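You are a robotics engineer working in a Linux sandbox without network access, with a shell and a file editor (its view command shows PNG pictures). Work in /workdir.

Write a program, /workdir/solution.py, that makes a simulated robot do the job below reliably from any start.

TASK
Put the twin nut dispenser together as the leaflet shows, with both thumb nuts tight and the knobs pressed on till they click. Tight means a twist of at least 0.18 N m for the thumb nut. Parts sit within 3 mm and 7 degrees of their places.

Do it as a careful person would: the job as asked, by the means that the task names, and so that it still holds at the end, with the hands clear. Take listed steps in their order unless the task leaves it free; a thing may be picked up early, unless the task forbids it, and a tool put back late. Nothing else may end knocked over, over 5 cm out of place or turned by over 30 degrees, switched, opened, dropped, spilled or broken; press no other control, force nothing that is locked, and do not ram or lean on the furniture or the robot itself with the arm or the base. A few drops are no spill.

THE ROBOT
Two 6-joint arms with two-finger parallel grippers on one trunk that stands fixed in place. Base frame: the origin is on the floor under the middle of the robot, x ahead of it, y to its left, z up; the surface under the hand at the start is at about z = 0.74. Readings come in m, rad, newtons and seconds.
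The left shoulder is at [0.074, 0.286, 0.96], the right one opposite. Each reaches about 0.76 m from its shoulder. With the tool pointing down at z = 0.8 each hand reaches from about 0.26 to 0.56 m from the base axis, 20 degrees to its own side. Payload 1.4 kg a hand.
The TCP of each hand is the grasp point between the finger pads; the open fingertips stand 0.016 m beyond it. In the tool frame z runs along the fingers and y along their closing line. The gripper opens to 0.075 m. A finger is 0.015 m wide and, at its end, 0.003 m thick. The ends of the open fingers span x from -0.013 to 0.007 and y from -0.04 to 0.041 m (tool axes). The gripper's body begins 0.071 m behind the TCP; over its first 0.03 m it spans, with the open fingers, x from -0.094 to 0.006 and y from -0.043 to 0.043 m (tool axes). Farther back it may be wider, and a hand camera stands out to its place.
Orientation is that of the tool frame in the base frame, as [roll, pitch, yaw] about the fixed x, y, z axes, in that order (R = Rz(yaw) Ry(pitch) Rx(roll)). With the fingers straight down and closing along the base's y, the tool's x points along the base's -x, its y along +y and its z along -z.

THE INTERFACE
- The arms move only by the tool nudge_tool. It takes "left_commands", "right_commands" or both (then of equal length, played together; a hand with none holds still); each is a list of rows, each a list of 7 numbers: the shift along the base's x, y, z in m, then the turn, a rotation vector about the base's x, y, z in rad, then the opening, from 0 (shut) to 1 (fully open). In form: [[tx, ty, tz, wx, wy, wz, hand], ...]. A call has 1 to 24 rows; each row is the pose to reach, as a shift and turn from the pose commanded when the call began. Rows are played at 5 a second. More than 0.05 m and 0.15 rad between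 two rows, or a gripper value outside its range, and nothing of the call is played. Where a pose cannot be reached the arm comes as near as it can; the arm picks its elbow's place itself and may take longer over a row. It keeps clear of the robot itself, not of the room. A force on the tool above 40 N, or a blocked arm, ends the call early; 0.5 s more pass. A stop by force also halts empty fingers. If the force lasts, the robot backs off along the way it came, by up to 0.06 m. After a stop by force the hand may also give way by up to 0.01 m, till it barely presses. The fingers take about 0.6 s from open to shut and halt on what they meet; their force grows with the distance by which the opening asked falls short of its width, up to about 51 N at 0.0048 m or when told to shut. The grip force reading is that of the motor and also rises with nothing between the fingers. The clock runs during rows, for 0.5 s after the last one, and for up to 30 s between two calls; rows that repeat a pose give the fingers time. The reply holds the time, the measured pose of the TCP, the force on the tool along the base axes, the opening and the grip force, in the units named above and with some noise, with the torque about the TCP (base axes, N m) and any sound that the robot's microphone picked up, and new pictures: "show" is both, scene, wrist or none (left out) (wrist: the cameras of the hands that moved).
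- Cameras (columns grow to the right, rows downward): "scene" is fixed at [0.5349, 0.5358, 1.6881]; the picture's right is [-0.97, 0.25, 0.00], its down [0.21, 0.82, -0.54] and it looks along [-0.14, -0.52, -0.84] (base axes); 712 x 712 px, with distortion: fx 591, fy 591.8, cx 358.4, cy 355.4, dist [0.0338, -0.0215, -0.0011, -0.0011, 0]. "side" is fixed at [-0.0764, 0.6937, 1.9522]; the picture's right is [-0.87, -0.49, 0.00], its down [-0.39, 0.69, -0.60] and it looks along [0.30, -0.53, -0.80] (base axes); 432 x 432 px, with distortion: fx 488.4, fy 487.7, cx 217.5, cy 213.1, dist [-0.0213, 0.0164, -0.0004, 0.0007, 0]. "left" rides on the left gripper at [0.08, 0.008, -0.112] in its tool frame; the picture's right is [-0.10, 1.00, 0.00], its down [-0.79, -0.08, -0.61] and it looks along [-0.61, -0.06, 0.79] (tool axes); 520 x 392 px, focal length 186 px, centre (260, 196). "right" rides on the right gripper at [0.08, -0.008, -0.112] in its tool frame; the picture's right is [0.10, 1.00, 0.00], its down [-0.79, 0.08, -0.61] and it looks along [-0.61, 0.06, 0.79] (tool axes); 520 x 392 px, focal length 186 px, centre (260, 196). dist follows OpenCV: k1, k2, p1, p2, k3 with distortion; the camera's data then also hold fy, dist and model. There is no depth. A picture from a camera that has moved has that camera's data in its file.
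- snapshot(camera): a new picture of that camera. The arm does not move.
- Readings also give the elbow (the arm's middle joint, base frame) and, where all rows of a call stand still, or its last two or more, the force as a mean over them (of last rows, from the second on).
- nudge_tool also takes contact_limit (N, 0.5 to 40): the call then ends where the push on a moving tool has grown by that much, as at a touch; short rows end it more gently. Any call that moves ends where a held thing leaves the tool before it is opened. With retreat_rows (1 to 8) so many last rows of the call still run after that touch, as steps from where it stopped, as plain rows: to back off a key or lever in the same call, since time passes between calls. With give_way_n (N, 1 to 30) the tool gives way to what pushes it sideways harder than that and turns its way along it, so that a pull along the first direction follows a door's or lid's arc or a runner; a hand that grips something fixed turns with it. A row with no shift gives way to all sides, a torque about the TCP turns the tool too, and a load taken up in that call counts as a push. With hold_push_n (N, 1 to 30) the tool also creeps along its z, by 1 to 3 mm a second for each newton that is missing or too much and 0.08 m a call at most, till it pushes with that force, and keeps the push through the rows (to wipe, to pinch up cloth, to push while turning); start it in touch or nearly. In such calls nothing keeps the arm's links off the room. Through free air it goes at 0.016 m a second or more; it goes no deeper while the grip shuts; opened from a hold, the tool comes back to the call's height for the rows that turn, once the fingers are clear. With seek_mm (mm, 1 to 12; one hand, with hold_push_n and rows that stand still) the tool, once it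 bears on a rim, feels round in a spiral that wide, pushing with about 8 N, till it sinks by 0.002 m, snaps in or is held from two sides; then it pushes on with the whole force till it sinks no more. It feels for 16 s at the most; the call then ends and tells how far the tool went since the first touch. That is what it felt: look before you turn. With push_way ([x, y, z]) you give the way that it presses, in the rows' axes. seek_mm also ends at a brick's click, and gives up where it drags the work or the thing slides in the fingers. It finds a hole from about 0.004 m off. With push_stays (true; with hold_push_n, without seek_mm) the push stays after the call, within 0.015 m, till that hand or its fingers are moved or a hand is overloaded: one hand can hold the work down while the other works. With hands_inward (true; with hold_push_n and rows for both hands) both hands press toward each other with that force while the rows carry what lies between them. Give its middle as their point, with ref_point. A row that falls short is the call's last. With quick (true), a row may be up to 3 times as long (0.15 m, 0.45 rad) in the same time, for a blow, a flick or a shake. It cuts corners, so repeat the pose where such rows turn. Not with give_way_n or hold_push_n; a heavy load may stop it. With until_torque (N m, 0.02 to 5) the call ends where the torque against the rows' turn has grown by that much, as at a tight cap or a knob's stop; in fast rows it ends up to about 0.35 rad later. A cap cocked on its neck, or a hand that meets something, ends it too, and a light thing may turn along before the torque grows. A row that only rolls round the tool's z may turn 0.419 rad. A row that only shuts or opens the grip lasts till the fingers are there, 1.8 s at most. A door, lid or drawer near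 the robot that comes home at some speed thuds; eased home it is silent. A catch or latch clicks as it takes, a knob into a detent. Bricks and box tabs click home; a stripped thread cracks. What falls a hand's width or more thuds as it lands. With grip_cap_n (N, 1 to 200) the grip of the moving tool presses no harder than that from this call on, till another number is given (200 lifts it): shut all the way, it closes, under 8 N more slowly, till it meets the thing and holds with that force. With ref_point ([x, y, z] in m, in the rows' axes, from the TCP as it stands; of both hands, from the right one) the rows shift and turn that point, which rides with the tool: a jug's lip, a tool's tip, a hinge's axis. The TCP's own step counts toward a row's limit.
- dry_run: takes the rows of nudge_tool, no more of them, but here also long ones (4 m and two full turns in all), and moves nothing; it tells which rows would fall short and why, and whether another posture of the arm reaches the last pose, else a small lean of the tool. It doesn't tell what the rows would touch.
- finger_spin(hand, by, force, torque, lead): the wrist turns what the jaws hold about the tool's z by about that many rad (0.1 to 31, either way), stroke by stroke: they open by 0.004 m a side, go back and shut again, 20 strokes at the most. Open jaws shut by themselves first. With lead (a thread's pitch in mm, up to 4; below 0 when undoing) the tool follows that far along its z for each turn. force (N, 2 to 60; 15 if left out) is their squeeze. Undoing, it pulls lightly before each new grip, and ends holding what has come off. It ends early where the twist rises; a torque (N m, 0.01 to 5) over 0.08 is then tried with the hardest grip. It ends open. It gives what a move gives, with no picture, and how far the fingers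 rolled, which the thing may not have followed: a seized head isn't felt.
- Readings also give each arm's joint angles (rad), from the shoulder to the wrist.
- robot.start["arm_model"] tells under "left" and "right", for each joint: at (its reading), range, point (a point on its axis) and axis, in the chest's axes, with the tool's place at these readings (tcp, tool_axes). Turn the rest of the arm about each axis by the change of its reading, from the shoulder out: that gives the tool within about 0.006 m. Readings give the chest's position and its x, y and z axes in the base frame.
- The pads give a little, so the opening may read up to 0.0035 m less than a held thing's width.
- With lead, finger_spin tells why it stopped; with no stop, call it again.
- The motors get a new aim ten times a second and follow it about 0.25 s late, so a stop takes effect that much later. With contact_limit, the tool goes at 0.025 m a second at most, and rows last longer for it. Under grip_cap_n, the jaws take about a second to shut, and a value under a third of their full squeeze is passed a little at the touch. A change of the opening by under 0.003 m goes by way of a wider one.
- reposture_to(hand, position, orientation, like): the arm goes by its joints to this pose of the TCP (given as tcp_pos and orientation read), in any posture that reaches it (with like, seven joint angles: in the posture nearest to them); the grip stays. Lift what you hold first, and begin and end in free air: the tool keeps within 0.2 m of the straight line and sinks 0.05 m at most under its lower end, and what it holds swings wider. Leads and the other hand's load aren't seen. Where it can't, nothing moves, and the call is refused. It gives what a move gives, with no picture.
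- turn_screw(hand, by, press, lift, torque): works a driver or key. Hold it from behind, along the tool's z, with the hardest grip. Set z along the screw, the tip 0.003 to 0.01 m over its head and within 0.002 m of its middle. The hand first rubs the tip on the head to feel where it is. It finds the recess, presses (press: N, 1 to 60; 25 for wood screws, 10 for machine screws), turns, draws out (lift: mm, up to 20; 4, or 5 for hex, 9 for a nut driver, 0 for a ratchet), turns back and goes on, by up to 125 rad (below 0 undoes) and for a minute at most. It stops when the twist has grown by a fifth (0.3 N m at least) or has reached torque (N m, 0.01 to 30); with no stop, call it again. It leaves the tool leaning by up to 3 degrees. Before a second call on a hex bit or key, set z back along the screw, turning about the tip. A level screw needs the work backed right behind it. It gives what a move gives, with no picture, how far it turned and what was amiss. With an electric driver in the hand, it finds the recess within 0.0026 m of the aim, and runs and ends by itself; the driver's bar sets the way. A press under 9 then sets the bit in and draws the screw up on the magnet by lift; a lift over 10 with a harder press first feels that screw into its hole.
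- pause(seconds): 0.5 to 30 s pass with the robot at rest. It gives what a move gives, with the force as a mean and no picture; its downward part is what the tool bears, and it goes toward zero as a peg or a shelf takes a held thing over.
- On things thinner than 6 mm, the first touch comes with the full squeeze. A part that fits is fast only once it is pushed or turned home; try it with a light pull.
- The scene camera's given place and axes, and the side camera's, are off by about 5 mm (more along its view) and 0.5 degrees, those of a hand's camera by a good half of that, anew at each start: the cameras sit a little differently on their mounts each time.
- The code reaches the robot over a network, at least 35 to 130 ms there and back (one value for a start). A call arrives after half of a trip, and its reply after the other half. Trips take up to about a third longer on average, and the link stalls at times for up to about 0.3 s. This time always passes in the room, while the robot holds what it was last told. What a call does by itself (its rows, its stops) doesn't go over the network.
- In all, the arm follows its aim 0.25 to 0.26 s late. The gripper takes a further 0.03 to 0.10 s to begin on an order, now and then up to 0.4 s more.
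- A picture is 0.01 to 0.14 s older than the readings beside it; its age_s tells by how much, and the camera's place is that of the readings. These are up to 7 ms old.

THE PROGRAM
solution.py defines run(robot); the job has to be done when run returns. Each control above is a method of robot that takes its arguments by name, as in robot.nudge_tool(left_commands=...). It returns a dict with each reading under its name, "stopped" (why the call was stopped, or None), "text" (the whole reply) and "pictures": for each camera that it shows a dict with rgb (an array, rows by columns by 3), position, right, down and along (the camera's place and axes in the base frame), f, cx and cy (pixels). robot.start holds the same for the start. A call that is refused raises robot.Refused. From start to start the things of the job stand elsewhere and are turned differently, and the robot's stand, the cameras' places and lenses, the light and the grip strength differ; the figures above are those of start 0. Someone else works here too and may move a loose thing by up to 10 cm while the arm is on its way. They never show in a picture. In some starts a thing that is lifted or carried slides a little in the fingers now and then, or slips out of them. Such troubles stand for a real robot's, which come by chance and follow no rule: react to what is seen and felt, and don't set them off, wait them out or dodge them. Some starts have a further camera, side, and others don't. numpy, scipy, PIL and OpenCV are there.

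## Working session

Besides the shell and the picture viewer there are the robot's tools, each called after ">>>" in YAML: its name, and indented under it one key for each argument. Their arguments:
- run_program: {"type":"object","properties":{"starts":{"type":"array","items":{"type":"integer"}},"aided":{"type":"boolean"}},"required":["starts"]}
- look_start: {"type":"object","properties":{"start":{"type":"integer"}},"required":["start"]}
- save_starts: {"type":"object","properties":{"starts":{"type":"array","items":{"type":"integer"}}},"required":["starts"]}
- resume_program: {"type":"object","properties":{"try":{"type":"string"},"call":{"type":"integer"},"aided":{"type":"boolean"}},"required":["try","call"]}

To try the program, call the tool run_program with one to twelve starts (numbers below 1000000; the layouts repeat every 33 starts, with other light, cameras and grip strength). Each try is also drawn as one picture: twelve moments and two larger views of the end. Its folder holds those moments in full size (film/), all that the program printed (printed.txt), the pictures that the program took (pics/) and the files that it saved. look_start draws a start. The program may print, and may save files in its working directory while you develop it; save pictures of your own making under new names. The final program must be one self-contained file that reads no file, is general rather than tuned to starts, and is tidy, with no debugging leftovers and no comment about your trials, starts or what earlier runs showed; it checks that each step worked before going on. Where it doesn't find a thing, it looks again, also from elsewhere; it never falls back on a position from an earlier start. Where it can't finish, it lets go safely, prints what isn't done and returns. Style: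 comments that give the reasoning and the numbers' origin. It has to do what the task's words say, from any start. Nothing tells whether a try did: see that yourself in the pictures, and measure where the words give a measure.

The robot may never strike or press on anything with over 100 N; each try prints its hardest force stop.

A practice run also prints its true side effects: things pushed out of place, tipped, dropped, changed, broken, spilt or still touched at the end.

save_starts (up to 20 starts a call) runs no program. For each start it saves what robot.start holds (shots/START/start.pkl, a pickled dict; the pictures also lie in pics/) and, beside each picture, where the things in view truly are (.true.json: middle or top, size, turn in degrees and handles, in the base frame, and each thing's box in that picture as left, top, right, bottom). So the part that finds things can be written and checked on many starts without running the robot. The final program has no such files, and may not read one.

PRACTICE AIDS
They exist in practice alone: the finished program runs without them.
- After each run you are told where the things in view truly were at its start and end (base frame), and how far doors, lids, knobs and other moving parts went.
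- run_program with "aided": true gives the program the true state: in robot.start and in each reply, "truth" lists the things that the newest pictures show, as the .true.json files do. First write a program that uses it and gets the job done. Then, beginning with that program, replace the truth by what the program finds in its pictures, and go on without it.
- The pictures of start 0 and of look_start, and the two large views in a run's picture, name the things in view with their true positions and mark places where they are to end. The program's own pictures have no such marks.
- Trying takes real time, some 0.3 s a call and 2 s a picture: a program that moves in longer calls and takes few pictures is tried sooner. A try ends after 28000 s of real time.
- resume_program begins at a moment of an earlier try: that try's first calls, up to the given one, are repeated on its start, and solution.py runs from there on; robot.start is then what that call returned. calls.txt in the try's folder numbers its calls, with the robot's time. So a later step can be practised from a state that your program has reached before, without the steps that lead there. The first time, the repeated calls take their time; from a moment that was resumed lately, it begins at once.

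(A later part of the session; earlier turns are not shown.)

```bash
cd /workdir && cat src/50_plan.py src/60_motion.py
```

```text
# ------------------------------------------------------------------ keeping clear

def skin(kind):
    """Points all over a part's boxes, 30 mm apart at the most."""
    return np.vstack([np.stack(np.meshgrid(*[np.linspace(a, b, 2 + int((b - a) / 0.03)) for a, b in box]), -1)
                      .reshape(-1, 3) for box in kind.boxes])


class Room:
    """All that one arm has to keep clear of: the table, the robot, and the bodies but for those left out."""

    def __init__(self, world, arm, without=(), extra=(), other_arm=True):
        self.arm = arm
        placed_kinds = [(b.kind, b.pose()) for b in world.bodies if b not in without and b.root() is not arm]
        boxes = [(T @ frame(box.mean(1)), np.diff(box)[:, 0] / 2, kind.period == 0)
                 for kind, T in [*placed_kinds, *extra] for box in kind.boxes]
        self.poses, self.halves, self.round = (np.array(x) for x in zip(*boxes))
        self.other = next(a.balls(a.q, a.width) for a in world.arms.values() if a is not arm) if other_arm else None

    def distance(self, points):
        """Distance of each point (last axis x, y, z) from the nearest body or the table."""
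        flat = points.reshape(-1, 3)
        least = flat[:, 2] - TABLE
        for T, half, is_round in zip(self.poses, self.halves, self.round):
            extent = abs(T[:3, :3]) @ half + 0.09
            near = np.flatnonzero(np.all(abs(flat - T[:3, 3]) < extent, axis=1))
            if len(near):
                local = (flat[near] - T[:3, 3]) @ T[:3, :3]
                gap = abs(local) - half
                if is_round:
                    gap = np.c_[np.hypot(local[:, 0], local[:, 1]) - half[0], gap[:, 2]]
                outside = np.linalg.norm(np.maximum(gap, 0), axis=1) + np.minimum(gap.max(1), 0)
                least[near] = np.minimum(least[near], outside)
        return least.reshape(points.shape[:-1])

    def clearance(self, q, width, load=None):
        """Free room round the arm at each of the readings q. load is a held part's kind and pose in the tool."""
        centres, radii = self.arm.balls(q, width)
        if load:
            points = apply(self.arm.tool(q) @ load[1], skin(load[0]))
            centres, radii = np.concatenate([centres, points], 1), np.r_[radii, np.zeros(points.shape[1])]
        free = self.distance(centres)
        for box in TRUNK.reshape(-1, 3, 2) * MM:
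            gap = np.maximum(abs(centres - box.mean(1)) - np.diff(box)[:, 0] / 2, 0)
            free = np.minimum(free, np.linalg.norm(gap, axis=2) - 0.01)
        free = (free - radii).min(1)
        if self.other:
            spots, sizes = (x[self.other[1] > 0.011] for x in self.other)
            squares = (centres ** 2).sum(2)[..., None] - 2 * centres @ spots.T + (spots ** 2).sum(1)
            free = np.minimum(free, (np.sqrt(np.maximum(squares, 0)) - sizes - radii[:, None]).min((1, 2)) - 0.015)
        return free


def strain(q, spare):
    """A cost that grows as an arm nears its full reach or a joint's end, and is infinite beyond."""
    margin = np.minimum(q - LIMITS[:, 0], LIMITS[:, 1] - q).min(-1)
    cost = 1.5 * ramp(spare, 0.05, 0.008) ** 2 + 3 * ramp(spare, 0.008, 0.003) + ramp(margin, 0.3, 0.06) ** 2
    cost += 0.08 * q[..., 5] ** 2 + 0.1 * (q[..., 4] - 1.57) ** 2
    return np.where((spare > 0.003) & (margin > 0.06) & (abs(q[..., 0]) < 1.9), cost, np.inf)


def posture_cost(room, poses, shifts, width):
    """The cost of working at each of the tool poses and at these shifts from them.
    Where nothing else will do, the margin round the links may be used up."""
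    q, spare = room.arm.solve(np.array([shifted(poses, shift) for shift in shifts]))
    cost = strain(q, spare).max(0)
    fit = np.flatnonzero(np.isfinite(cost))
    if len(fit):
        free = room.clearance(q[:, fit].reshape(-1, 6), width).reshape(len(shifts), -1).min(0)
        cost[fit] += np.where(free > -4 * MM, 1.5 * ramp(free, 8 * MM, 0) ** 2 + 6 * ramp(free, MM, -4 * MM), np.inf)
    return cost


def between(a, b, step=0.06):
    return np.linspace(a, b, 2 + int(abs(b - a).max() / step))


def route(room, start, goal, width, load=None):
    """Readings to pass on the way from start to goal: the shortest of some detours that keeps 25 mm clear,
    or as much as the two ends allow. Also gives by how much it falls short of that."""
    arm = room.arm

    def exits(q):
        T = arm.tool(q)
        back = T[:3, 2]
        shifts = [d * way for d in (0.04, 0.09, 0.16) for way in (EZ, -back, (EZ - back) * 0.7, -back * (1, 1, 0))]
        near, spare = arm.solve(np.array([shifted(T, shift) for shift in shifts]))
        raised = [q - (0, a, 0, 0, 0, 0) for a in (0.12, 0.25, 0.45)]
        folded = [np.r_[q[0], a, b, c, np.pi / 2, q[5] * k] for a, b, c in ((-0.2, 1.75, 1.1), (-0.6, 2.2, 1.0)) for k in (1, 0)]
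        return [q, *near[np.isfinite(strain(near, spare))], *raised, *folded]

    ends = arm.tool(np.array([start, goal]))[:, :3, 3]
    given = room.clearance(np.array([start, goal]), width, load)

    def shortfall(a, b):
        q = between(a, b)
        away = np.linalg.norm(arm.tool(q)[:, None, :3, 3] - ends, axis=2)
        needed = np.minimum(0.025, (given - 2 * MM + 0.2 * away).min(1))
        return max((needed - room.clearance(q, width, load)).max(), 0)

    def length(a, b):
        return np.max(abs(b - a) * (1.5, 1.5, 1.2, 1, 1, 1)) + 0.2 * norm(b - a)

    outs = [(q, shortfall(start, q)) for q in exits(start)]
    ins = [(q, shortfall(q, goal)) for q in exits(goal)]
    ways = sorted(((length(start, a) + length(a, b) + length(b, goal) + 300 * max(lack_a, lack_b), i, j)
                   for i, (a, lack_a) in enumerate(outs) for j, (b, lack_b) in enumerate(ins)))
    best = np.inf, None, None
    for cost, i, j in ways:
        if cost >= best[0]:
            break
        lack = shortfall(outs[i][0], ins[j][0])
        if cost + 300 * lack < best[0]:
            best = cost + 300 * lack, [outs[i][0], ins[j][0], goal], max(lack, outs[i][1], ins[j][1])
    return best[1:]


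# ------------------------------------------------------------------ grips

class Grip:
    """A way to hold a part: the fingers close to width round the point (x, y), with their tips at height tip
    (mm, the part's axes). The tool leans by tilt toward yaw, which is across the closing line."""

    def __init__(self, tip, width, tilt, yaw=90, x=0, y=0, gap=10, cost=0.0):
        lean = tilt * DEG
        below = 9 * np.cos(lean) + (7.4 if tilt > 0 else 3) * abs(np.sin(lean))
        # The middle of the fingertip's pad is 7 mm beyond the TCP.
        self.T = at(x, y, tip + below) @ hinge(2, yaw * DEG) @ hinge(1, -lean) @ DOWN @ at(1, 0, -7)
        self.width, self.opening = width * MM, min((width + 2 * gap) * MM, OPEN)
        self.ajar = min(self.opening, self.width + 0.012)
        self.tilt, self.cost = tilt, cost + ((tilt - 12) / 45) ** 2


def leaning(first, last, **how):
    return [Grip(tilt=tilt, **how) for tilt in range(first, last + 1, 6)]


LID_GRIPS = leaning(-6, 66, tip=13.5, width=35.2) + leaning(-6, 66, tip=13.5, width=13, yaw=0)
TICKET_GRIPS = (leaning(-30, 66, tip=24, width=54)
                + [g for yaw in (0, 180) for g in leaning(0, 66, tip=28, width=3.4, yaw=yaw, cost=0.5)])
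TICKETS = RED_TICKET, GREEN_TICKET
GRIPS = {
    # The stand is held by the plate, once that is screwed on.
    STAND: [g for yaw in (0, 180) for g in leaning(-12, 30, tip=POST_TOP - 4, width=54, yaw=yaw)]
    + [g for yaw in (90, -90) for g in leaning(-12, 30, tip=POST_TOP, width=62.4, yaw=yaw)],
    CUP: leaning(-6, 60, tip=27, width=54),
    # With a finger in each square hole, the plate hangs in balance and the camera sees both studs.
    PLATE: leaning(-6, 54, tip=2, width=62.4),
    NUT: leaning(0, 54, tip=3.5, width=24.6),
    HOUSING: leaning(-6, 66, tip=44, width=58)
    + [g for x in (-16, 16) for g in leaning(-6, 66, tip=44, width=48, yaw=0, x=x, cost=1)],
    # By the two upper vanes: the lower ones leave the fingers no room in the housing.
    WHEEL: leaning(-6, 54, tip=7, width=21.7, gap=8) + leaning(-6, 54, tip=7, width=21.7, gap=8, yaw=-90),
    # Unless the tool leans well over, the knob hides from the camera the shaft that it has to go on.
    KNOB: leaning(-30, 12, tip=3.5, width=28.5, cost=4) + leaning(18, 18, tip=3.5, width=28.5, cost=0.8)
    + leaning(24, 54, tip=3.5, width=28.5),
    HOPPER: leaning(-6, 78, tip=88, width=55.3, yaw=0)
    + leaning(-6, 66, tip=88, width=2.5, x=41.5, gap=12, cost=0.5) + leaning(-6, 66, tip=88, width=2.5, x=-41.5, gap=12, cost=0.5),
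    RED_LID: LID_GRIPS, GREEN_LID: LID_GRIPS, RED_TICKET: TICKET_GRIPS, GREEN_TICKET: TICKET_GRIPS}


def likenesses(kind):
    """The turns about its z that leave a part as it was."""
    return hinge(2, np.arange(0, 2 * np.pi - 0.01, kind.period or 15 * DEG))


def grip_costs(room, kind, pose, shift, release):
    """For each grip, the cost of holding a part at this pose and a shift from it, and the best of its like poses."""
    poses, grips = pose @ likenesses(kind), GRIPS[kind]
    costs = np.full((len(grips), len(poses)), np.inf)
    widths = np.array([g.ajar if release else g.opening for g in grips])
    for width in set(widths):
        rows = np.flatnonzero(widths == width)
        tools = np.array([poses @ grips[k].T for k in rows])
        costs[rows] = posture_cost(room, tools.reshape(-1, 4, 4), [0 * EZ, shift], width).reshape(len(rows), -1)
    return costs.min(1), poses[costs.argmin(1)]


# ------------------------------------------------------------------ carrying

HOVER = 0.018


class Seat:
    """Where a part belongs on its support, and how far (mm) it travels there after it could first touch.
    The support is a body, the seat of one, or None for the table."""

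    def __init__(self, kind, support, local, entry=0):
        self.kind, self.support, self.local, self.entry, self.body = kind, support, local, entry * MM, None

    @property
    def parent(self):
        return getattr(self.support, "body", None) or self.support

    def pose(self):
        return self.parent.pose() @ self.local if self.parent else self.local

    def offset(self, body):
        return step_of(inverse(self.pose()) @ body.pose())


def free_spots(world, body, taboo):
    """Places on the table with room for a body, spread before the two arms. taboo is a point and a distance
    to keep from it."""
    reach = np.linalg.norm(body.kind.mesh.points[:, :2], axis=1).max()
    x0, x1, y0, y1 = world.table
    front = max(x0, 0.19) + min(reach, 0.05) + 0.015
    grid = np.mgrid[front:0.6:0.015, max(y0 + 0.1, -0.6):min(y1 - 0.1, 0.6):0.015].reshape(2, -1).T
    others = np.vstack([apply(b.pose(), skin(b.kind))[:, :2] for b in world.bodies if b is not body])
    free = KDTree(others).query(grid)[0]
    if taboo:
        free = np.minimum(free, np.linalg.norm(grid - taboo[0][:2], axis=1) - taboo[1])
    spots = []
    for wish in (0.36, 0), (0.27, 0), (0.36, 0.16), (0.36, -0.16), (0.42, 0.35), (0.42, -0.35), (0.52, 0.2), (0.52, -0.2):
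        cost = np.linalg.norm(grid - wish, axis=1) / 0.1 + 2 * ramp(free - reach, 0.06, 0.012) + 99 * (free - reach < 0.012)
        if cost.min() < 9 and all(norm(grid[cost.argmin()] - spot) > 0.04 for spot in spots):
            spots.append(grid[cost.argmin()])
    return spots


class Carriage:
    """Plans how a part gets to its seat: by which arm and grip, and where it is put down to be taken anew."""

    def __init__(self, world, body, shunned=()):
        self.world, self.body, self.place = world, body, Seat(body.kind, None, body.pose())
        self.holds = [(arm, grip) for arm in world.arms.values() for grip in GRIPS[body.kind]]
        self.own = np.array([grip.cost + 0.4 * shunned.count((body, arm, grip)) for arm, grip in self.holds])
        self.taking, self.here = self.suppose().costs(self.place)

    def suppose(self, without=(), extra=()):
        """From now on the costs are those without some bodies, and with extra shapes."""
        self.rooms = [Room(self.world, arm, [self.body, *without], extra, other_arm=False) for arm in self.world.arms.values()]
        return self

    def costs(self, seat):
        """For each hold, the cost of taking the part from a seat or bringing it there, and its best like pose."""
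        pose, kind = seat.pose(), self.body.kind
        shift = (seat.entry + HOVER) * pose[:3, 2] if seat.parent else 0.035 * EZ
        costs, poses = (np.concatenate(x) for x in zip(*[grip_costs(r, kind, pose, shift, bool(seat.parent)) for r in self.rooms]))
        if any(norm(b.middle() - apply(pose, kind.middle)) < 0.012 for b in self.world.bodies if b is not self.body):
            costs += np.inf
        return costs, poses

    def ease(self, *seats):
        return sum(self.costs(seat)[0].min() for seat in seats)

    def direct(self, seat):
        return (self.taking + self.own + self.costs(seat)[0]).min()

    def stations(self, taboo=None):
        """Seats on the table."""
        kind = self.body.kind
        return [Seat(kind, None, planar(x, y, TABLE + kind.rest, yaw)) for x, y in free_spots(self.world, self.body, taboo)
                for yaw in np.arange(0, kind.period - 0.01 if kind.period else 0.1, 30 * DEG)]

    def first_leg(self, goals, detour=np.inf, stations=None):
        """The first leg of the best way to one of the goals: its cost, arm and grip, the like pose to take the part
        at, the one to bring it to, and that seat. detour is the cost of putting it down at a station on the way."""
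        seats, tables = list(goals), [self.costs(seat) for seat in goals]
        costs = np.array([table[0] for table in tables])
        # Of several goals, those are better that leave more ways to take the part again.
        onward = np.minimum(costs, 3).mean(1)
        onward -= onward.min()
        if (self.taking + self.own + costs).min() > detour + 0.5 and np.isfinite(self.taking).any():
            seats += self.stations() if stations is None else stations
            tables += [self.costs(seat) for seat in seats[len(goals):]]
            costs, onward = np.array([table[0] for table in tables]), np.r_[onward, [np.inf] * (len(seats) - len(goals))]
            for _ in range(3):
                onward = np.minimum(onward, detour + (costs + self.own + (costs + onward[:, None]).min(0)).min(1))
        total = self.taking + self.own + costs + onward[:, None]
        i, k = np.unravel_index(total.argmin(), total.shape)
        return total[i, k], *self.holds[k], self.here[k], tables[i][1][k], seats[i]


# ------------------------------------------------------------------ moving

# Commands stay inside the joints' ranges, and short of the straight elbow.
COMMANDS = np.maximum(LIMITS[:, 0] + 0.004, (-9, -9, 0.28, -9, -9, -9)), LIMITS[:, 1] - 0.004
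# The joints' turn (rad) in one row at the usual speed.
PACE = np.array([0.1, 0.1, 0.13, 0.16, 0.16, 0.16])
SUBSETS = [np.flatnonzero([k >> j & 1 for j in range(6)]) for k in range(1, 64)]


def row_lengths(arm, q, shift, turn):
    """The tool's steps between readings q, in rows that may shift and turn by so much."""
    tools = links(arm.side, q)[5]
    shifts = np.linalg.norm(np.diff(tools[:, :3, 3], axis=0), axis=1)
    turns = Rotation.from_matrix(tools[1:, :3, :3] @ tools[:-1, :3, :3].transpose(0, 2, 1)).magnitude()
    return np.maximum(shifts / shift, turns / turn)


class Trouble(Exception):
    """A step did not work out."""


class Mover:
    """Moves the arms through readings, and keeps the world's picture up to date."""

    def __init__(self, robot, world):
        self.robot, self.world = robot, world
        self.reply, self.pictures, self.heard = robot.start, dict(robot.start["pictures"]), ""

    def send(self, commands, openings, **options):
        """One call that plays joint commands and openings, both given arm by arm."""
        rows = {arm.name + "_commands": self.rows(arm, commands[arm], openings[arm]).tolist() for arm in commands}
        self.reply = self.robot.nudge_tool(**rows, **options)
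        self.world.read(self.reply)
        self.pictures = dict(self.reply.get("pictures") or {})
        self.heard += str(self.reply.get("heard", ""))
        for arm in commands:
            arm.command, arm.opening = commands[arm][-1], openings[arm][-1]
        if self.reply["stopped"] or "out of reach" in self.reply["text"]:
            self.world.read(self.robot.pause(seconds=0.5))
            for arm in commands:
                arm.command, arm.astray = arm.q + arm.sag, True
            raise Trouble(self.reply["stopped"] or "the arm fell short")
        if any(arm.held and not arm.holds() for arm in commands):
            raise Trouble("the fingers are empty")

    @staticmethod
    def rows(arm, commands, openings):
        tools = links(arm.side, np.vstack([arm.command, *commands]))[5]
        steps = np.array([difference(T, tools[0]) for T in tools])
        for before, step in zip(steps, steps[1:]):
            # Past half a turn, the rotation vector has to grow on instead of flipping over.
            if before[3:] @ step[3:] < -4:
                step[3:] *= 1 - 2 * np.pi / norm(step[3:])
        return np.c_[steps[1:], np.clip(np.asarray(openings) / OPEN, 0, 1)]

    def play(self, arm, commands, openings=None, show="none", **options):
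        """Plays joint commands, in as many calls as they need."""
        scale = 3 if options.get("quick") else 1
        openings = np.broadcast_to(arm.opening if openings is None else openings, len(commands))
        commands = np.vstack([arm.command, *np.clip(commands, *COMMANDS)])
        parts = np.ceil(row_lengths(arm, commands, 0.048 * scale, 0.146 * scale) + 1e-9).astype(int)
        commands = np.vstack([np.linspace(a, b, n + 1)[1:] for a, b, n in zip(commands, commands[1:], parts)])
        openings = np.repeat(openings, parts)
        while len(commands):
            # Rotation vectors lie the farther apart the longer they are.
            turns = self.rows(arm, commands[:24], openings[:24])[:, 3:6]
            long = np.linalg.norm(np.diff(turns, axis=0), axis=1) > 0.149 * scale
            count = long.argmax() + 1 if long.any() else len(turns)
            if 8 < count < len(commands) < count + 3:
                count -= 3
            self.send({arm: commands[:count]}, {arm: openings[:count]}, show=show if count == len(commands) else "none", **options)
            commands, openings = commands[count:], openings[count:]

    @staticmethod
    def paced(arm, stations, speed):
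        """Readings row by row along straight lines between the stations; speed is a share of the most allowed."""
        fine = np.vstack([between(a, b, 0.02) for a, b in zip(stations, stations[1:])])
        steps = np.maximum(row_lengths(arm, fine, 0.036, 0.105), (abs(np.diff(fine, axis=0)) / PACE).max(1))
        time = np.r_[0, np.cumsum(steps / speed + 1e-9)]
        # The first and the last row are the shorter, to ease the arm in and out.
        count = int(np.ceil(time[-1] + (time[-1] > 1.5)))
        weights = np.ones(count)
        weights[[0, -1]] = 0.5 if count > 2 else 1
        ticks = np.cumsum(weights) / weights.sum() * time[-1]
        return np.array([np.interp(ticks, time, joint) for joint in fine.T]).T

    @staticmethod
    def led(arm, path):
        """Commands for a path of readings: each joint's leads by its friction, in the way that it has to go."""
        commands, place = [], arm.q.copy()
        for q in path:
            moving = abs(q - place) > 1.5e-3
            commands.append(np.where(moving, q + np.sign(q - place) * arm.band, place) + arm.sag + arm.load)
            place = np.where(moving, q, place)
        return np.array(commands)

    @staticmethod
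    def learn(arm, ways):
        """A joint that came to rest in free air, going one way, shows its sag plus or minus its friction."""
        for j in np.flatnonzero(ways):
            h = np.array([1, ways[j]])
            P = arm.doubt[j] + np.diag([(0.12 * BAND[j]) ** 2, (0.08 * BAND[j]) ** 2])
            gain = P @ h / (h @ P @ h + SCATTER[j] ** 2)
            miss = np.clip(arm.command[j] - arm.q[j] - arm.sag[j] - ways[j] * arm.band[j], -2 * BAND[j], 2 * BAND[j])
            arm.sag[j] = np.clip(arm.sag[j] + gain[0] * miss, -0.06, 0.06)
            arm.band[j] = np.clip(arm.band[j] + gain[1] * miss, 0.5 * BAND[j], 1.8 * BAND[j])
            arm.doubt[j] = P - np.outer(gain, h @ P)

    def follow(self, arm, stations, speed=1.0, free=True, **options):
        path = np.vstack([arm.q, self.paced(arm, [arm.q, *stations], speed)])
        commands = self.led(arm, path[1:])
        # A picture is a little older than the readings, so the arm has to be at rest before it.
        self.play(arm, np.vstack([commands, commands[-1]]) if "show" in options else commands, **options)
        last = path[-1] - path[-2]
        self.learn(arm, free * np.sign(last) * (abs(last) > 1.5e-3))

    def regain(self, arm):
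        """Finds the commanded pose again: joints that have all just moved trail it by their friction."""
        arm.unlearn()
        ways = np.sign(LIMITS.mean(1) - arm.q)
        self.play(arm, arm.command + np.outer((0.03, 0.06, 0.08), ways))
        arm.command = arm.q + ways * BAND

    def line(self, arm, *goals, speed=0.4, **options):
        """Takes the tool straight through true poses."""
        poses = [nudged(a, difference(b, a) * t) for a, b in zip([arm.pose(), *goals], goals) for t in np.linspace(0.2, 1, 5)]
        self.follow(arm, np.clip(arm.solve(np.array(poses))[0], *COMMANDS), speed, **options)

    def steer(self, arm, goal, held, slack, stroke=None, gap=0.0, tries=4):
        """Takes a pose that rides on the tool (held) to within slack of a goal; tells how far from it that was.

        A joint that moves stops a little off its aim, so only those joints move that mend more than they spoil.
        With a stroke (joint turns), it is the end of that stroke that counts, and the pose waits a gap above it."""
        first = None
        for _ in range(tries):
            pose = arm.pose() @ held
            J, M = arm.steering(pose), np.eye(6)
            if stroke is not None:
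                M[:, 2] = -(J @ stroke) / (J @ stroke)[2]
                M[2, 2] = 1
            miss = M @ step_of(inverse(goal) @ pose) - (0, 0, gap, 0, 0, 0)
            first = norm(miss[:3]) if first is None else first
            miss, J = miss / slack, M @ J / slack[:, None]
            best, change = miss @ miss - 0.5, np.zeros(6)
            for joints in SUBSETS:
                A = J[:, joints]
                turn = np.linalg.solve(A.T @ A + np.eye(len(joints)) * 60, -A.T @ miss)
                cost = np.sum((miss + A @ turn) ** 2) + np.sum((A * SCATTER[joints]) ** 2) + 60 * turn @ turn
                if cost < best:
                    best, change = cost, turn @ np.eye(6)[joints]
            if miss @ miss < 1.5 or abs(change).max() < 1.5e-3:
                break
            self.follow(arm, [arm.q + change], 0.3)
        return first

    def travel(self, arm, goal, opening=None, **options):
        """Takes the tool to a true pose, round all that stands in the way."""
        load = (arm.held.kind, arm.held.local) if arm.held else None
        stations, lack = route(Room(self.world, arm), arm.q, arm.solve(goal)[0], max(arm.width, opening or 0), load)
        if lack > 0.012:
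            raise Trouble("no free way for the %s arm" % arm.name)
        self.follow(arm, stations, openings=opening, **options)

    def withdraw(self, arm, distance=0.045, **options):
        """Takes the open fingers away from what they held, along the clearest line."""
        T, room = arm.pose(), Room(self.world, arm)
        ways = [way / norm(way) for way in (EZ, EZ - T[:3, 2], -T[:3, 2], 0.01 * EZ - T[:3, 2] * (1, 1, 0))]

        def worth(way):
            q, spare = arm.solve(np.array([shifted(T, t * distance * way) for t in (0.2, 0.4, 0.7, 1)]))
            return np.minimum(room.clearance(q, arm.width), 0.01).sum() - 0.02 * min(strain(q, spare).max() / 4, 1)

        self.line(arm, shifted(T, distance * max(ways, key=worth)), speed=0.5, **options)

    def both(self, goals, **options):
        """Takes the two empty hands straight to their goals, high over the table."""
        ends = {arm: angles(arm.side, goal)[0] for arm, goal in zip(self.world.arms.values(), goals)}
        count = max(len(self.paced(arm, [arm.q, q], 1)) for arm, q in ends.items())
        commands = {arm: self.led(arm, np.linspace(arm.q, q, count + 1)[1:]) for arm, q in ends.items()}
        for rows in np.array_split(np.arange(count), 1 + count // 22):
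            self.send({arm: commands[arm][rows] for arm in ends}, {arm: [OPEN] * len(rows) for arm in ends},
                      **(options if rows[-1] == count - 1 else {"show": "none"}))

    def fingers(self, arm, opening, **options):
        self.play(arm, [arm.command], opening, **options)
```

```bash
cd /workdir && cat src/65_eyes.py src/70_hands.py
```

```text
# ------------------------------------------------------------------ looking

def polar(arm, azimuth, radius, height, tilt):
    """A tool pose in front of an arm's foot; the azimuth (degrees) counts away from the other arm."""
    return (frame(arm.foot * (1, 1, 0)) @ hinge(2, -arm.side * azimuth * DEG) @ frame((radius, 0, height))
            @ hinge(1, -tilt * DEG) @ DOWN)


# From these poses the hands' cameras cover the table, and pass 0.1 m above the tallest part.
SURVEY = [(-45, 0.30, 1.0, 0), (-15, 0.36, 1.02, 12), (10, 0.24, 0.98, -5), (30, 0.36, 1.02, 12), (60, 0.30, 1.0, 0)]
PARK = 35, 0.2, 1.05, 10


class Eyes(Mover):
    def look(self, camera, *watched, fingers=False):
        """Takes in the last reply's picture from this camera, or else a new one."""
        picture = self.pictures.pop(camera, None) or self.robot.snapshot(camera=camera)["pictures"][camera]
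        self.view, seen = self.world.absorb(camera, picture, watched, fingers)
        return seen

    def park(self, *arms):
        for arm in arms:
            if norm(arm.pose()[:3, 3] - polar(arm, *PARK)[:3, 3]) > 0.05:
                self.travel(arm, polar(arm, *PARK))

    def use(self, arm):
        """Gets the other arm out of the way."""
        self.park(*[other for other in self.world.arms.values() if other is not arm])

    def overview(self, least):
        """Searches the pictures of the fixed cameras."""
        for camera in "scene", "side":
            if camera in self.robot.start["pictures"]:
                self.look(camera)
                self.world.discover(self.view, least)

    def tour(self, least, done=lambda: False):
        """Searches the table with both hands' cameras."""
        arms = self.world.arms
        for poses in zip(SURVEY, SURVEY[::-1]):
            if not done():
                self.both([polar(arm, *pose) for arm, pose in zip(arms.values(), poses)], show="wrist")
                for name in arms:
                    self.look(name, fingers=True)
                    self.world.discover(self.view, least)

    def inspect(self, point, least):
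        """Searches round a point of the table from close by."""
        arm = min(self.world.arms.values(), key=lambda a: norm((point - a.foot)[:2]))
        x, y, _ = point - arm.foot
        self.use(arm)
        # The camera looks 37 degrees ahead of the fingers.
        pose = polar(arm, np.clip(-arm.side * np.arctan2(y, x) / DEG, -80, 80), np.clip(np.hypot(x, y) - 0.12, 0.2, 0.44), 0.94, 0)
        room = Room(self.world, arm)
        for rise in 0, 0.05, 0.1:
            if room.clearance(arm.solve(shifted(pose, rise * EZ)[None])[0], OPEN)[0] > 0.03:
                self.travel(arm, shifted(pose, rise * EZ), OPEN, show="wrist")
                self.look(arm.name)
                self.world.discover(self.view, least)
                break

    def survey(self):
        """The first look round: it finds the kit, and shows how the arms and cameras differ from their readings."""
        world = self.world
        self.overview(0.55)
        for name in world.arms:
            self.look(name, fingers=True)
        self.both([polar(arm, *PARK) for arm in world.arms.values()], show="scene")
        self.overview(0.55)
        self.tour(0.55)
        for body in world.missing(world.SURE):
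            if 0 < body.trust <= world.SURE and body.kind not in SCENERY:
                self.inspect(body.middle(), 0.55)
        self.locate(world.missing())

    def locate(self, bodies):
        """Looks until these bodies are found: where they were last, from the fixed cameras, then all over."""
        world = self.world

        def lost():
            return [body.root() for body in bodies if not body.root().trust]

        for least in 0.55, 0.42, 0.3:
            for body in lost():
                if body in lost() and body.middle()[2] > TABLE / 2:
                    self.inspect(body.middle(), least)
            if lost():
                self.park(*world.arms.values())
                self.overview(least)
                self.tour(least, lambda: not lost())
        if [body for body in lost() if body.kind is not LEAFLET]:
            raise Trouble("cannot find the " + lost()[0].kind.name)


# ------------------------------------------------------------------ taking and placing parts

# For each part: the squeeze (N), and how near (mm, along its x and y) it is brought to its seat before it is
# let in. That is a little under half of what the seat and its chamfers catch.
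HANDLING = {STAND: (200,), CUP: (15, 1.0, 1.0), PLATE: (38, 0.8, 0.8), NUT: (30, 0.7, 0.7), HOUSING: (25, 1.2, 1.2),
            WHEEL: (18, 1.4, 0.8), KNOB: (38, 0.8, 0.8), HOPPER: (25, 1.1, 1.1), RED_LID: (25, 1.2, 1.2),
            GREEN_LID: (25, 1.2, 1.2), RED_TICKET: (10, 0.7, 0.9), GREEN_TICKET: (10, 0.7, 0.9)}
GAP = 4 * MM


class Hands(Eyes):
    def approach(self, arm, body, grip):
        """Brings the open fingers round a part, having seen from just above it that it is still there."""
        def above(margin):
            T = body.pose() @ grip.T
            top = apply(body.pose(), body.kind.mesh.points)[:, 2].max()
            return shifted(T, (max(top - apply(T, (0, 0, 0.016))[2], 0) + margin) * EZ)

        self.use(arm)
        expected, lost = body.middle(), self.world.missing()
        self.travel(arm, above(0.025), grip.opening, show="wrist")
        if self.look(arm.name, body).get(body, 1) < 0.4 and not body.parent:
            body.trust = 0
        if self.world.missing() != lost:
            self.world.discover(self.view, 0.55)
            raise Trouble("something has been moved")
        if self.world.review(self.view, body) or norm(body.middle() - expected) > 0.02:
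            raise Trouble("the %s lies otherwise than it seemed" % body.kind.name)
        self.line(arm, above(0.008), body.pose() @ grip.T)
        self.steer(arm, body.pose() @ grip.T, np.eye(4), spread((2, 3, 1.8), 3), tries=3)
        if norm((body.pose() @ grip.T - arm.pose())[:3, 3]) > 8 * MM:
            self.withdraw(arm)
            arm.astray = True
            raise Trouble("the fingers do not get round the " + body.kind.name)

    def shut(self, arm, body, grip):
        self.fingers(arm, 0, grip_cap_n=HANDLING[body.kind][0])
        if abs(arm.width - grip.width) > min(4 * MM, 0.6 * grip.width):
            self.world.stir(body)
            raise Trouble("the fingers missed the " + body.kind.name)

    def pick(self, arm, body, grip):
        self.approach(arm, body, grip)
        self.shut(arm, body, grip)
        belief, tool = self.world.belief, arm.pose()
        body.source = body.parent and Seat(body.kind, body.parent, body.local, 10)
        belief.attach(body, arm, body.pose())
        arm.held, arm.grip = body, grip
        # The part squares itself to the pads.
        belief.loosen(body, spread((1, 5, 0.3), (4, 1, 8)), tool)
        belief.impose(body, tool @ inverse(grip.T), spread((np.inf, 0.8, np.inf), (1, np.inf, 1)), tool)
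        self.line(arm, shifted(tool, 0.035 * EZ), show="wrist")
        self.watch(arm, 0.2)

    def watch(self, arm, slide, *others):
        """Looks at the held part, which may have slid a little."""
        self.world.stir(arm.held, slide)
        return self.look(arm.name, arm.held, *others).get(arm.held, 1)

    def let_go(self, arm, opening):
        """Opens the fingers once the arm has stopped pushing."""
        arm.held, arm.load = None, np.zeros(6)
        self.play(arm, [arm.q + arm.sag] * 2, [0, opening])

    def put_down(self, arm, pose):
        body = arm.held
        self.travel(arm, shifted(pose, 0.025 * EZ) @ inverse(body.local), show="wrist")
        self.watch(arm, 0.3)
        self.line(arm, shifted(pose, -3 * MM * EZ) @ inverse(body.local), speed=0.25, free=False)
        place = shifted(pose, (body.pose() - pose)[:3, 3] * (1, 1, 0))
        self.let_go(arm, arm.grip.ajar)
        self.world.lay(body, place, 3, 3)
        body.trust = self.world.SURE
        self.withdraw(arm, show="wrist")
        self.look(arm.name, body)

    @staticmethod
    def aim(arm, seat, height):
        """The tool's pose that holds its part this far out of the seat."""
        return seat.pose() @ frame(height * EZ) @ inverse(arm.held.local)

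    @staticmethod
    def stroke(arm):
        """The joints' turns that take the held part a metre along its z. Upward, the shoulder does it alone:
        what the other joints have been steered to is then kept."""
        pose = arm.held.pose()
        J = arm.steering(pose)
        return np.eye(6)[1] / J[2, 1] if pose[2, 2] > 0.7 else np.linalg.solve(J, np.eye(6)[2])

    def line_up(self, arm, seat, aside):
        """Brings the held part to just before its seat, by eye. One camera judges distance worst, so after
        a miss the part is brought aside (mm) along the line of sight."""
        kind = seat.kind
        _, x, y = HANDLING[kind]
        size = kind.radius / MM
        slack = spread((x, y, 1.8), np.array([min(1.5 / size, 0.035)] * 2 + [1.2 * y / size if kind.period else 0.3]) / DEG)
        sight = apply(inverse(seat.pose()), self.world.cameras[arm.name].pose()[:3, 3]) * (1, 1, 0)
        mouth = frame(seat.entry * EZ + aside * MM * sight / norm(sight) * (x, y, 0))
        self.line(arm, self.aim(arm, seat, seat.entry + GAP + 2 * MM), speed=0.3)
        self.steer(arm, seat.pose() @ mouth, arm.held.local, 2 * slack, self.stroke(arm), GAP, 2)
        for _ in range(3):
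            self.watch(arm, 0.12, seat.parent)
            if self.steer(arm, seat.pose() @ mouth, arm.held.local, slack, self.stroke(arm), GAP, 6) < 4 * MM:
                break

    def rub(self, arm, push):
        """Pushes the held part in with this force (N), while a force that is just enough to stir the wrist circles
        round it: so it slides down a chamfer."""
        t = np.arange(13)
        side = np.interp(t, (0, 10, 12), (0.9, 1.7, 0))
        twist = 0.2 * np.sin(1.9 * t) * (t < 11) * (arm.held.kind.period > 0)
        loads = np.c_[side * np.cos(1.2 * t), side * np.sin(1.2 * t), np.full(13, -push), np.zeros((13, 2)), twist]
        lead = -0.6 * np.sign(self.stroke(arm)) * (abs(self.stroke(arm)) > 0.7) * arm.band
        self.play(arm, arm.q + arm.sag + lead + loads @ arm.steering(arm.held.pose()) / STIFFNESS)

    def enter(self, arm, seat):
        """Lets the part into the mouth of its seat, and feels for it if the part comes down on the rim."""
        def entered():
            return seat.offset(arm.held)[2] < seat.entry - 3.5 * MM

        self.follow(arm, [arm.q + self.stroke(arm) * (seat.entry - seat.offset(arm.held)[2] - 6 * MM)], 0.12, free=False)
        if not entered():
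            self.rub(arm, 3)
        return entered()

    def sink(self, arm, seat):
        """Takes a part that has entered to the bottom of its seat."""
        for shake in False, True:
            if shake:
                self.rub(arm, 3.5)
            self.line(arm, self.aim(arm, seat, -3 * MM), speed=0.25, free=False, show="wrist")
            self.watch(arm, 0.3, seat.parent)
            offset = seat.offset(arm.held)
            if offset[2] < 3.5 * MM:
                break
        # What is this far in and upright will drop the rest of the way.
        return offset[2] < max(3.5 * MM, seat.entry - 0.014) and norm(offset[:2]) < 5 * MM

    def press(self, arm, seat):
        """Presses a knob along its shaft till it clicks. That takes some 4 N; from about 9 N on the stand would tip.

        The wheel has 5 mm of play, so a knob that stops farther out than that has met the shaft's end."""
        force, rubbed = 2, False
        for _ in range(12):
            before = seat.offset(arm.held)[2]
            ahead = self.led(arm, [arm.q - 2 * MM * self.stroke(arm)])[0] - force * arm.steering(arm.held.pose())[2] / STIFFNESS
            self.play(arm, [(arm.command + ahead) / 2, ahead, ahead])
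            depth = seat.offset(arm.held)[2]
            stuck = before - depth < 1.2 * MM
            if "snap" in self.heard or force > 7.5 or depth < -0.011 or (stuck and rubbed and depth > 4 * MM):
                break
            if stuck and depth > 4 * MM:
                self.rub(arm, 3)
                rubbed = True
            elif stuck:
                force += 1.5
        return "snap" in self.heard

    def insert(self, arm, seat):
        body, self.heard = arm.held, ""
        self.travel(arm, self.aim(arm, seat, seat.entry + HOVER), show="wrist")
        self.watch(arm, 0.25, seat.parent)
        for aside in 0, 1.4, -1.4, 0, 3, -3:
            if not self.world.stand.trust:
                raise Trouble("the stand has been moved")
            self.line_up(arm, seat, aside)
            if self.enter(arm, seat) and (self.press if seat.kind is KNOB else self.sink)(arm, seat):
                break
            out = seat.entry + 0.012 - seat.offset(body)[2]
            self.line(arm, shifted(arm.pose(), out * seat.pose()[:3, 2]), speed=0.3, show="wrist")
            self.world.stir(seat.parent, 0.2)
            self.watch(arm, 0.6, seat.parent)
        else:
            raise Trouble("the %s does not go in" % seat.kind.name)
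        self.let_go(arm, arm.grip.ajar)
        body.parent, body.local = seat.parent, seat.local
        self.world.belief.forget(body, spread(1.5, (2, 8, 2) if seat.kind is WHEEL else 2))
        self.withdraw(arm, show="both")

    def sweep(self, nut):
        """The arm, grip and stretch of yaws that turn a nut the farthest in one stroke, clockwise from above."""
        best, yaws = (0.5,), -np.arange(48) * 15 * DEG
        for arm in self.world.arms.values():
            room = Room(self.world, arm, [nut], other_arm=False)
            for grip in GRIPS[NUT]:
                poses = nut.pose() @ hinge(2, yaws) @ grip.T
                costs = np.tile(posture_cost(room, poses[:24], [0 * EZ, 0.035 * EZ], grip.opening), 2)
                onward = (costs[1:] < 2.5) & (abs(np.diff(arm.solve(poses)[0], axis=0)).max(1) < 0.5)
                for first in np.flatnonzero(costs[:24] < 2.5):
                    steps = np.argmin(np.r_[onward[first:first + 14], False])
                    worth = steps - grip.tilt / 12 - costs[first:first + steps + 1].mean()
                    if steps > 1 and worth + 9 > best[0]:
                        best = worth + 9, arm, grip, yaws[first], steps * 15 * DEG
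        if len(best) == 1:
            raise Trouble("no room to turn the thumb nut")
        return best[1:]

    def swing(self, arm, nut, grip, start, end, speed, rise=0.0):
        """Commands that take the tool round a nut from one yaw to another, in an arch that rises so high."""
        turns = hinge(2, np.linspace(start, end, 15))
        turns[1:-1, 2, 3] = rise
        path = self.paced(arm, arm.solve(nut.pose() @ turns @ grip.T)[0], speed)
        return self.led(arm, [*path, path[-1]])

    def tighten(self, nut, bottom):
        """Screws a nut down its 6 turns of 1 mm. At the end the pads slip on it, at about 0.4 N m: that is twice
        the twist asked for, and too little to turn the stand. The joints' friction reads as up to 0.16 N m.

        Slipping pads soon roll off the nut, so the last turns go bit by bit, and the twist is read after each."""
        arm, grip, first, span = self.sweep(nut)
        self.world.belief.attach(nut, nut.parent, nut.pose() @ hinge(2, first))
        self.approach(arm, nut, grip)
        left = bottom.offset(nut)[2] / MM
        while True:
            self.shut(arm, nut, grip)
            near = left - span / (2 * np.pi) < 0.5
            yaws = -np.r_[0, np.linspace(20 * DEG, span, int(span / (45 * DEG)) + 1)] if near else (0, -span)
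            for start, end in zip(yaws, yaws[1:]):
                self.play(arm, self.swing(arm, nut, grip, start, end, 1.6 if near else 2.1), quick=True)
                left -= (start - end) / (2 * np.pi)
                twist = self.reply[arm.name + "_moment"][2]
                if twist > 0.19:
                    break
            nut.local[2, 3] = bottom.local[2, 3] + max(left, 0) * MM
            # The proof is a high twist at the very start of a new grip.
            tight = near and start == 0 and twist > 0.27
            if tight or left < -2.5:
                break
            self.play(arm, [arm.command, *self.swing(arm, nut, grip, end, 0, 2.7, 4 * MM)], grip.opening, quick=True)
            self.steer(arm, nut.pose() @ grip.T, np.eye(4), spread((2.5, 3, 2.2), 4), tries=2)
        self.let_go(arm, grip.opening)
        self.world.stir(self.world.stand, 0.15)
        self.world.belief.loosen(nut, spread((0, 0, 2), 0))
        self.withdraw(arm, show="both")
        self.look(arm.name, self.world.stand)
        return tight

    def grasp_for(self, poses):
        """The arm and grip that can follow the stand through the most of these poses, and through how many."""
        stand, best = self.world.stand, (-np.inf, None, None, 0)
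        for arm in self.world.arms.values():
            room = Room(self.world, arm, [b for b in self.world.bodies if b.root() is stand], other_arm=False)
            for grip in GRIPS[STAND]:
                costs = posture_cost(room, poses @ grip.T, [0 * EZ, 0.045 * EZ], grip.opening)
                smooth = abs(np.diff(arm.solve(poses @ grip.T)[0], axis=0)).max(1) < 0.4
                count = np.argmin(np.r_[(costs < 2) & np.r_[True, smooth], False])
                if count > 1 and count - abs(grip.tilt) / 6 - costs[:count].mean() > best[0]:
                    best = count - abs(grip.tilt) / 6 - costs[:count].mean(), arm, grip, count
        if not best[1]:
            raise Trouble("no grip can turn the stand")
        return best[1:]

    def twirl(self, poses):
        """Slides the stand through as many of these poses as one grip allows. It weighs over 2 kg, too much to carry,
        so the hand takes 12 N of that off the table and leads by the friction that is left."""
        stand, flat = self.world.stand, [0, 1, 5]
        arm, grip, count = self.grasp_for(poses)
        self.approach(arm, stand, grip)
        self.shut(arm, stand, grip)
        hold = inverse(stand.pose()) @ arm.pose()
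        wrench = np.array([0, 0, 12, 0, 0, np.sign(difference(poses[1], poses[0])[5])], float)
        for piece in np.array_split(poses[1:count], count // 2):
            path, J = arm.solve(piece @ hold)[0], arm.steering(frame(stand.pose()[:3, 3]))
            arm.load = wrench @ J / STIFFNESS
            self.follow(arm, path, 0.6, free=False)
            wrench[flat] += 0.6 * np.linalg.solve(J[flat] / STIFFNESS @ J[flat].T, J[flat] @ (path[-1] - arm.q))
            pose = arm.pose() @ inverse(hold)
            self.world.lay(stand, planar(*pose[:2, 3], TABLE, yaw_of(pose)), 6, 5)
        self.play(arm, np.linspace(arm.command, arm.q + arm.sag, 5))
        self.let_go(arm, grip.opening)
        self.withdraw(arm, show="both")
        self.look(arm.name, stand)
        self.look("scene", stand)
```

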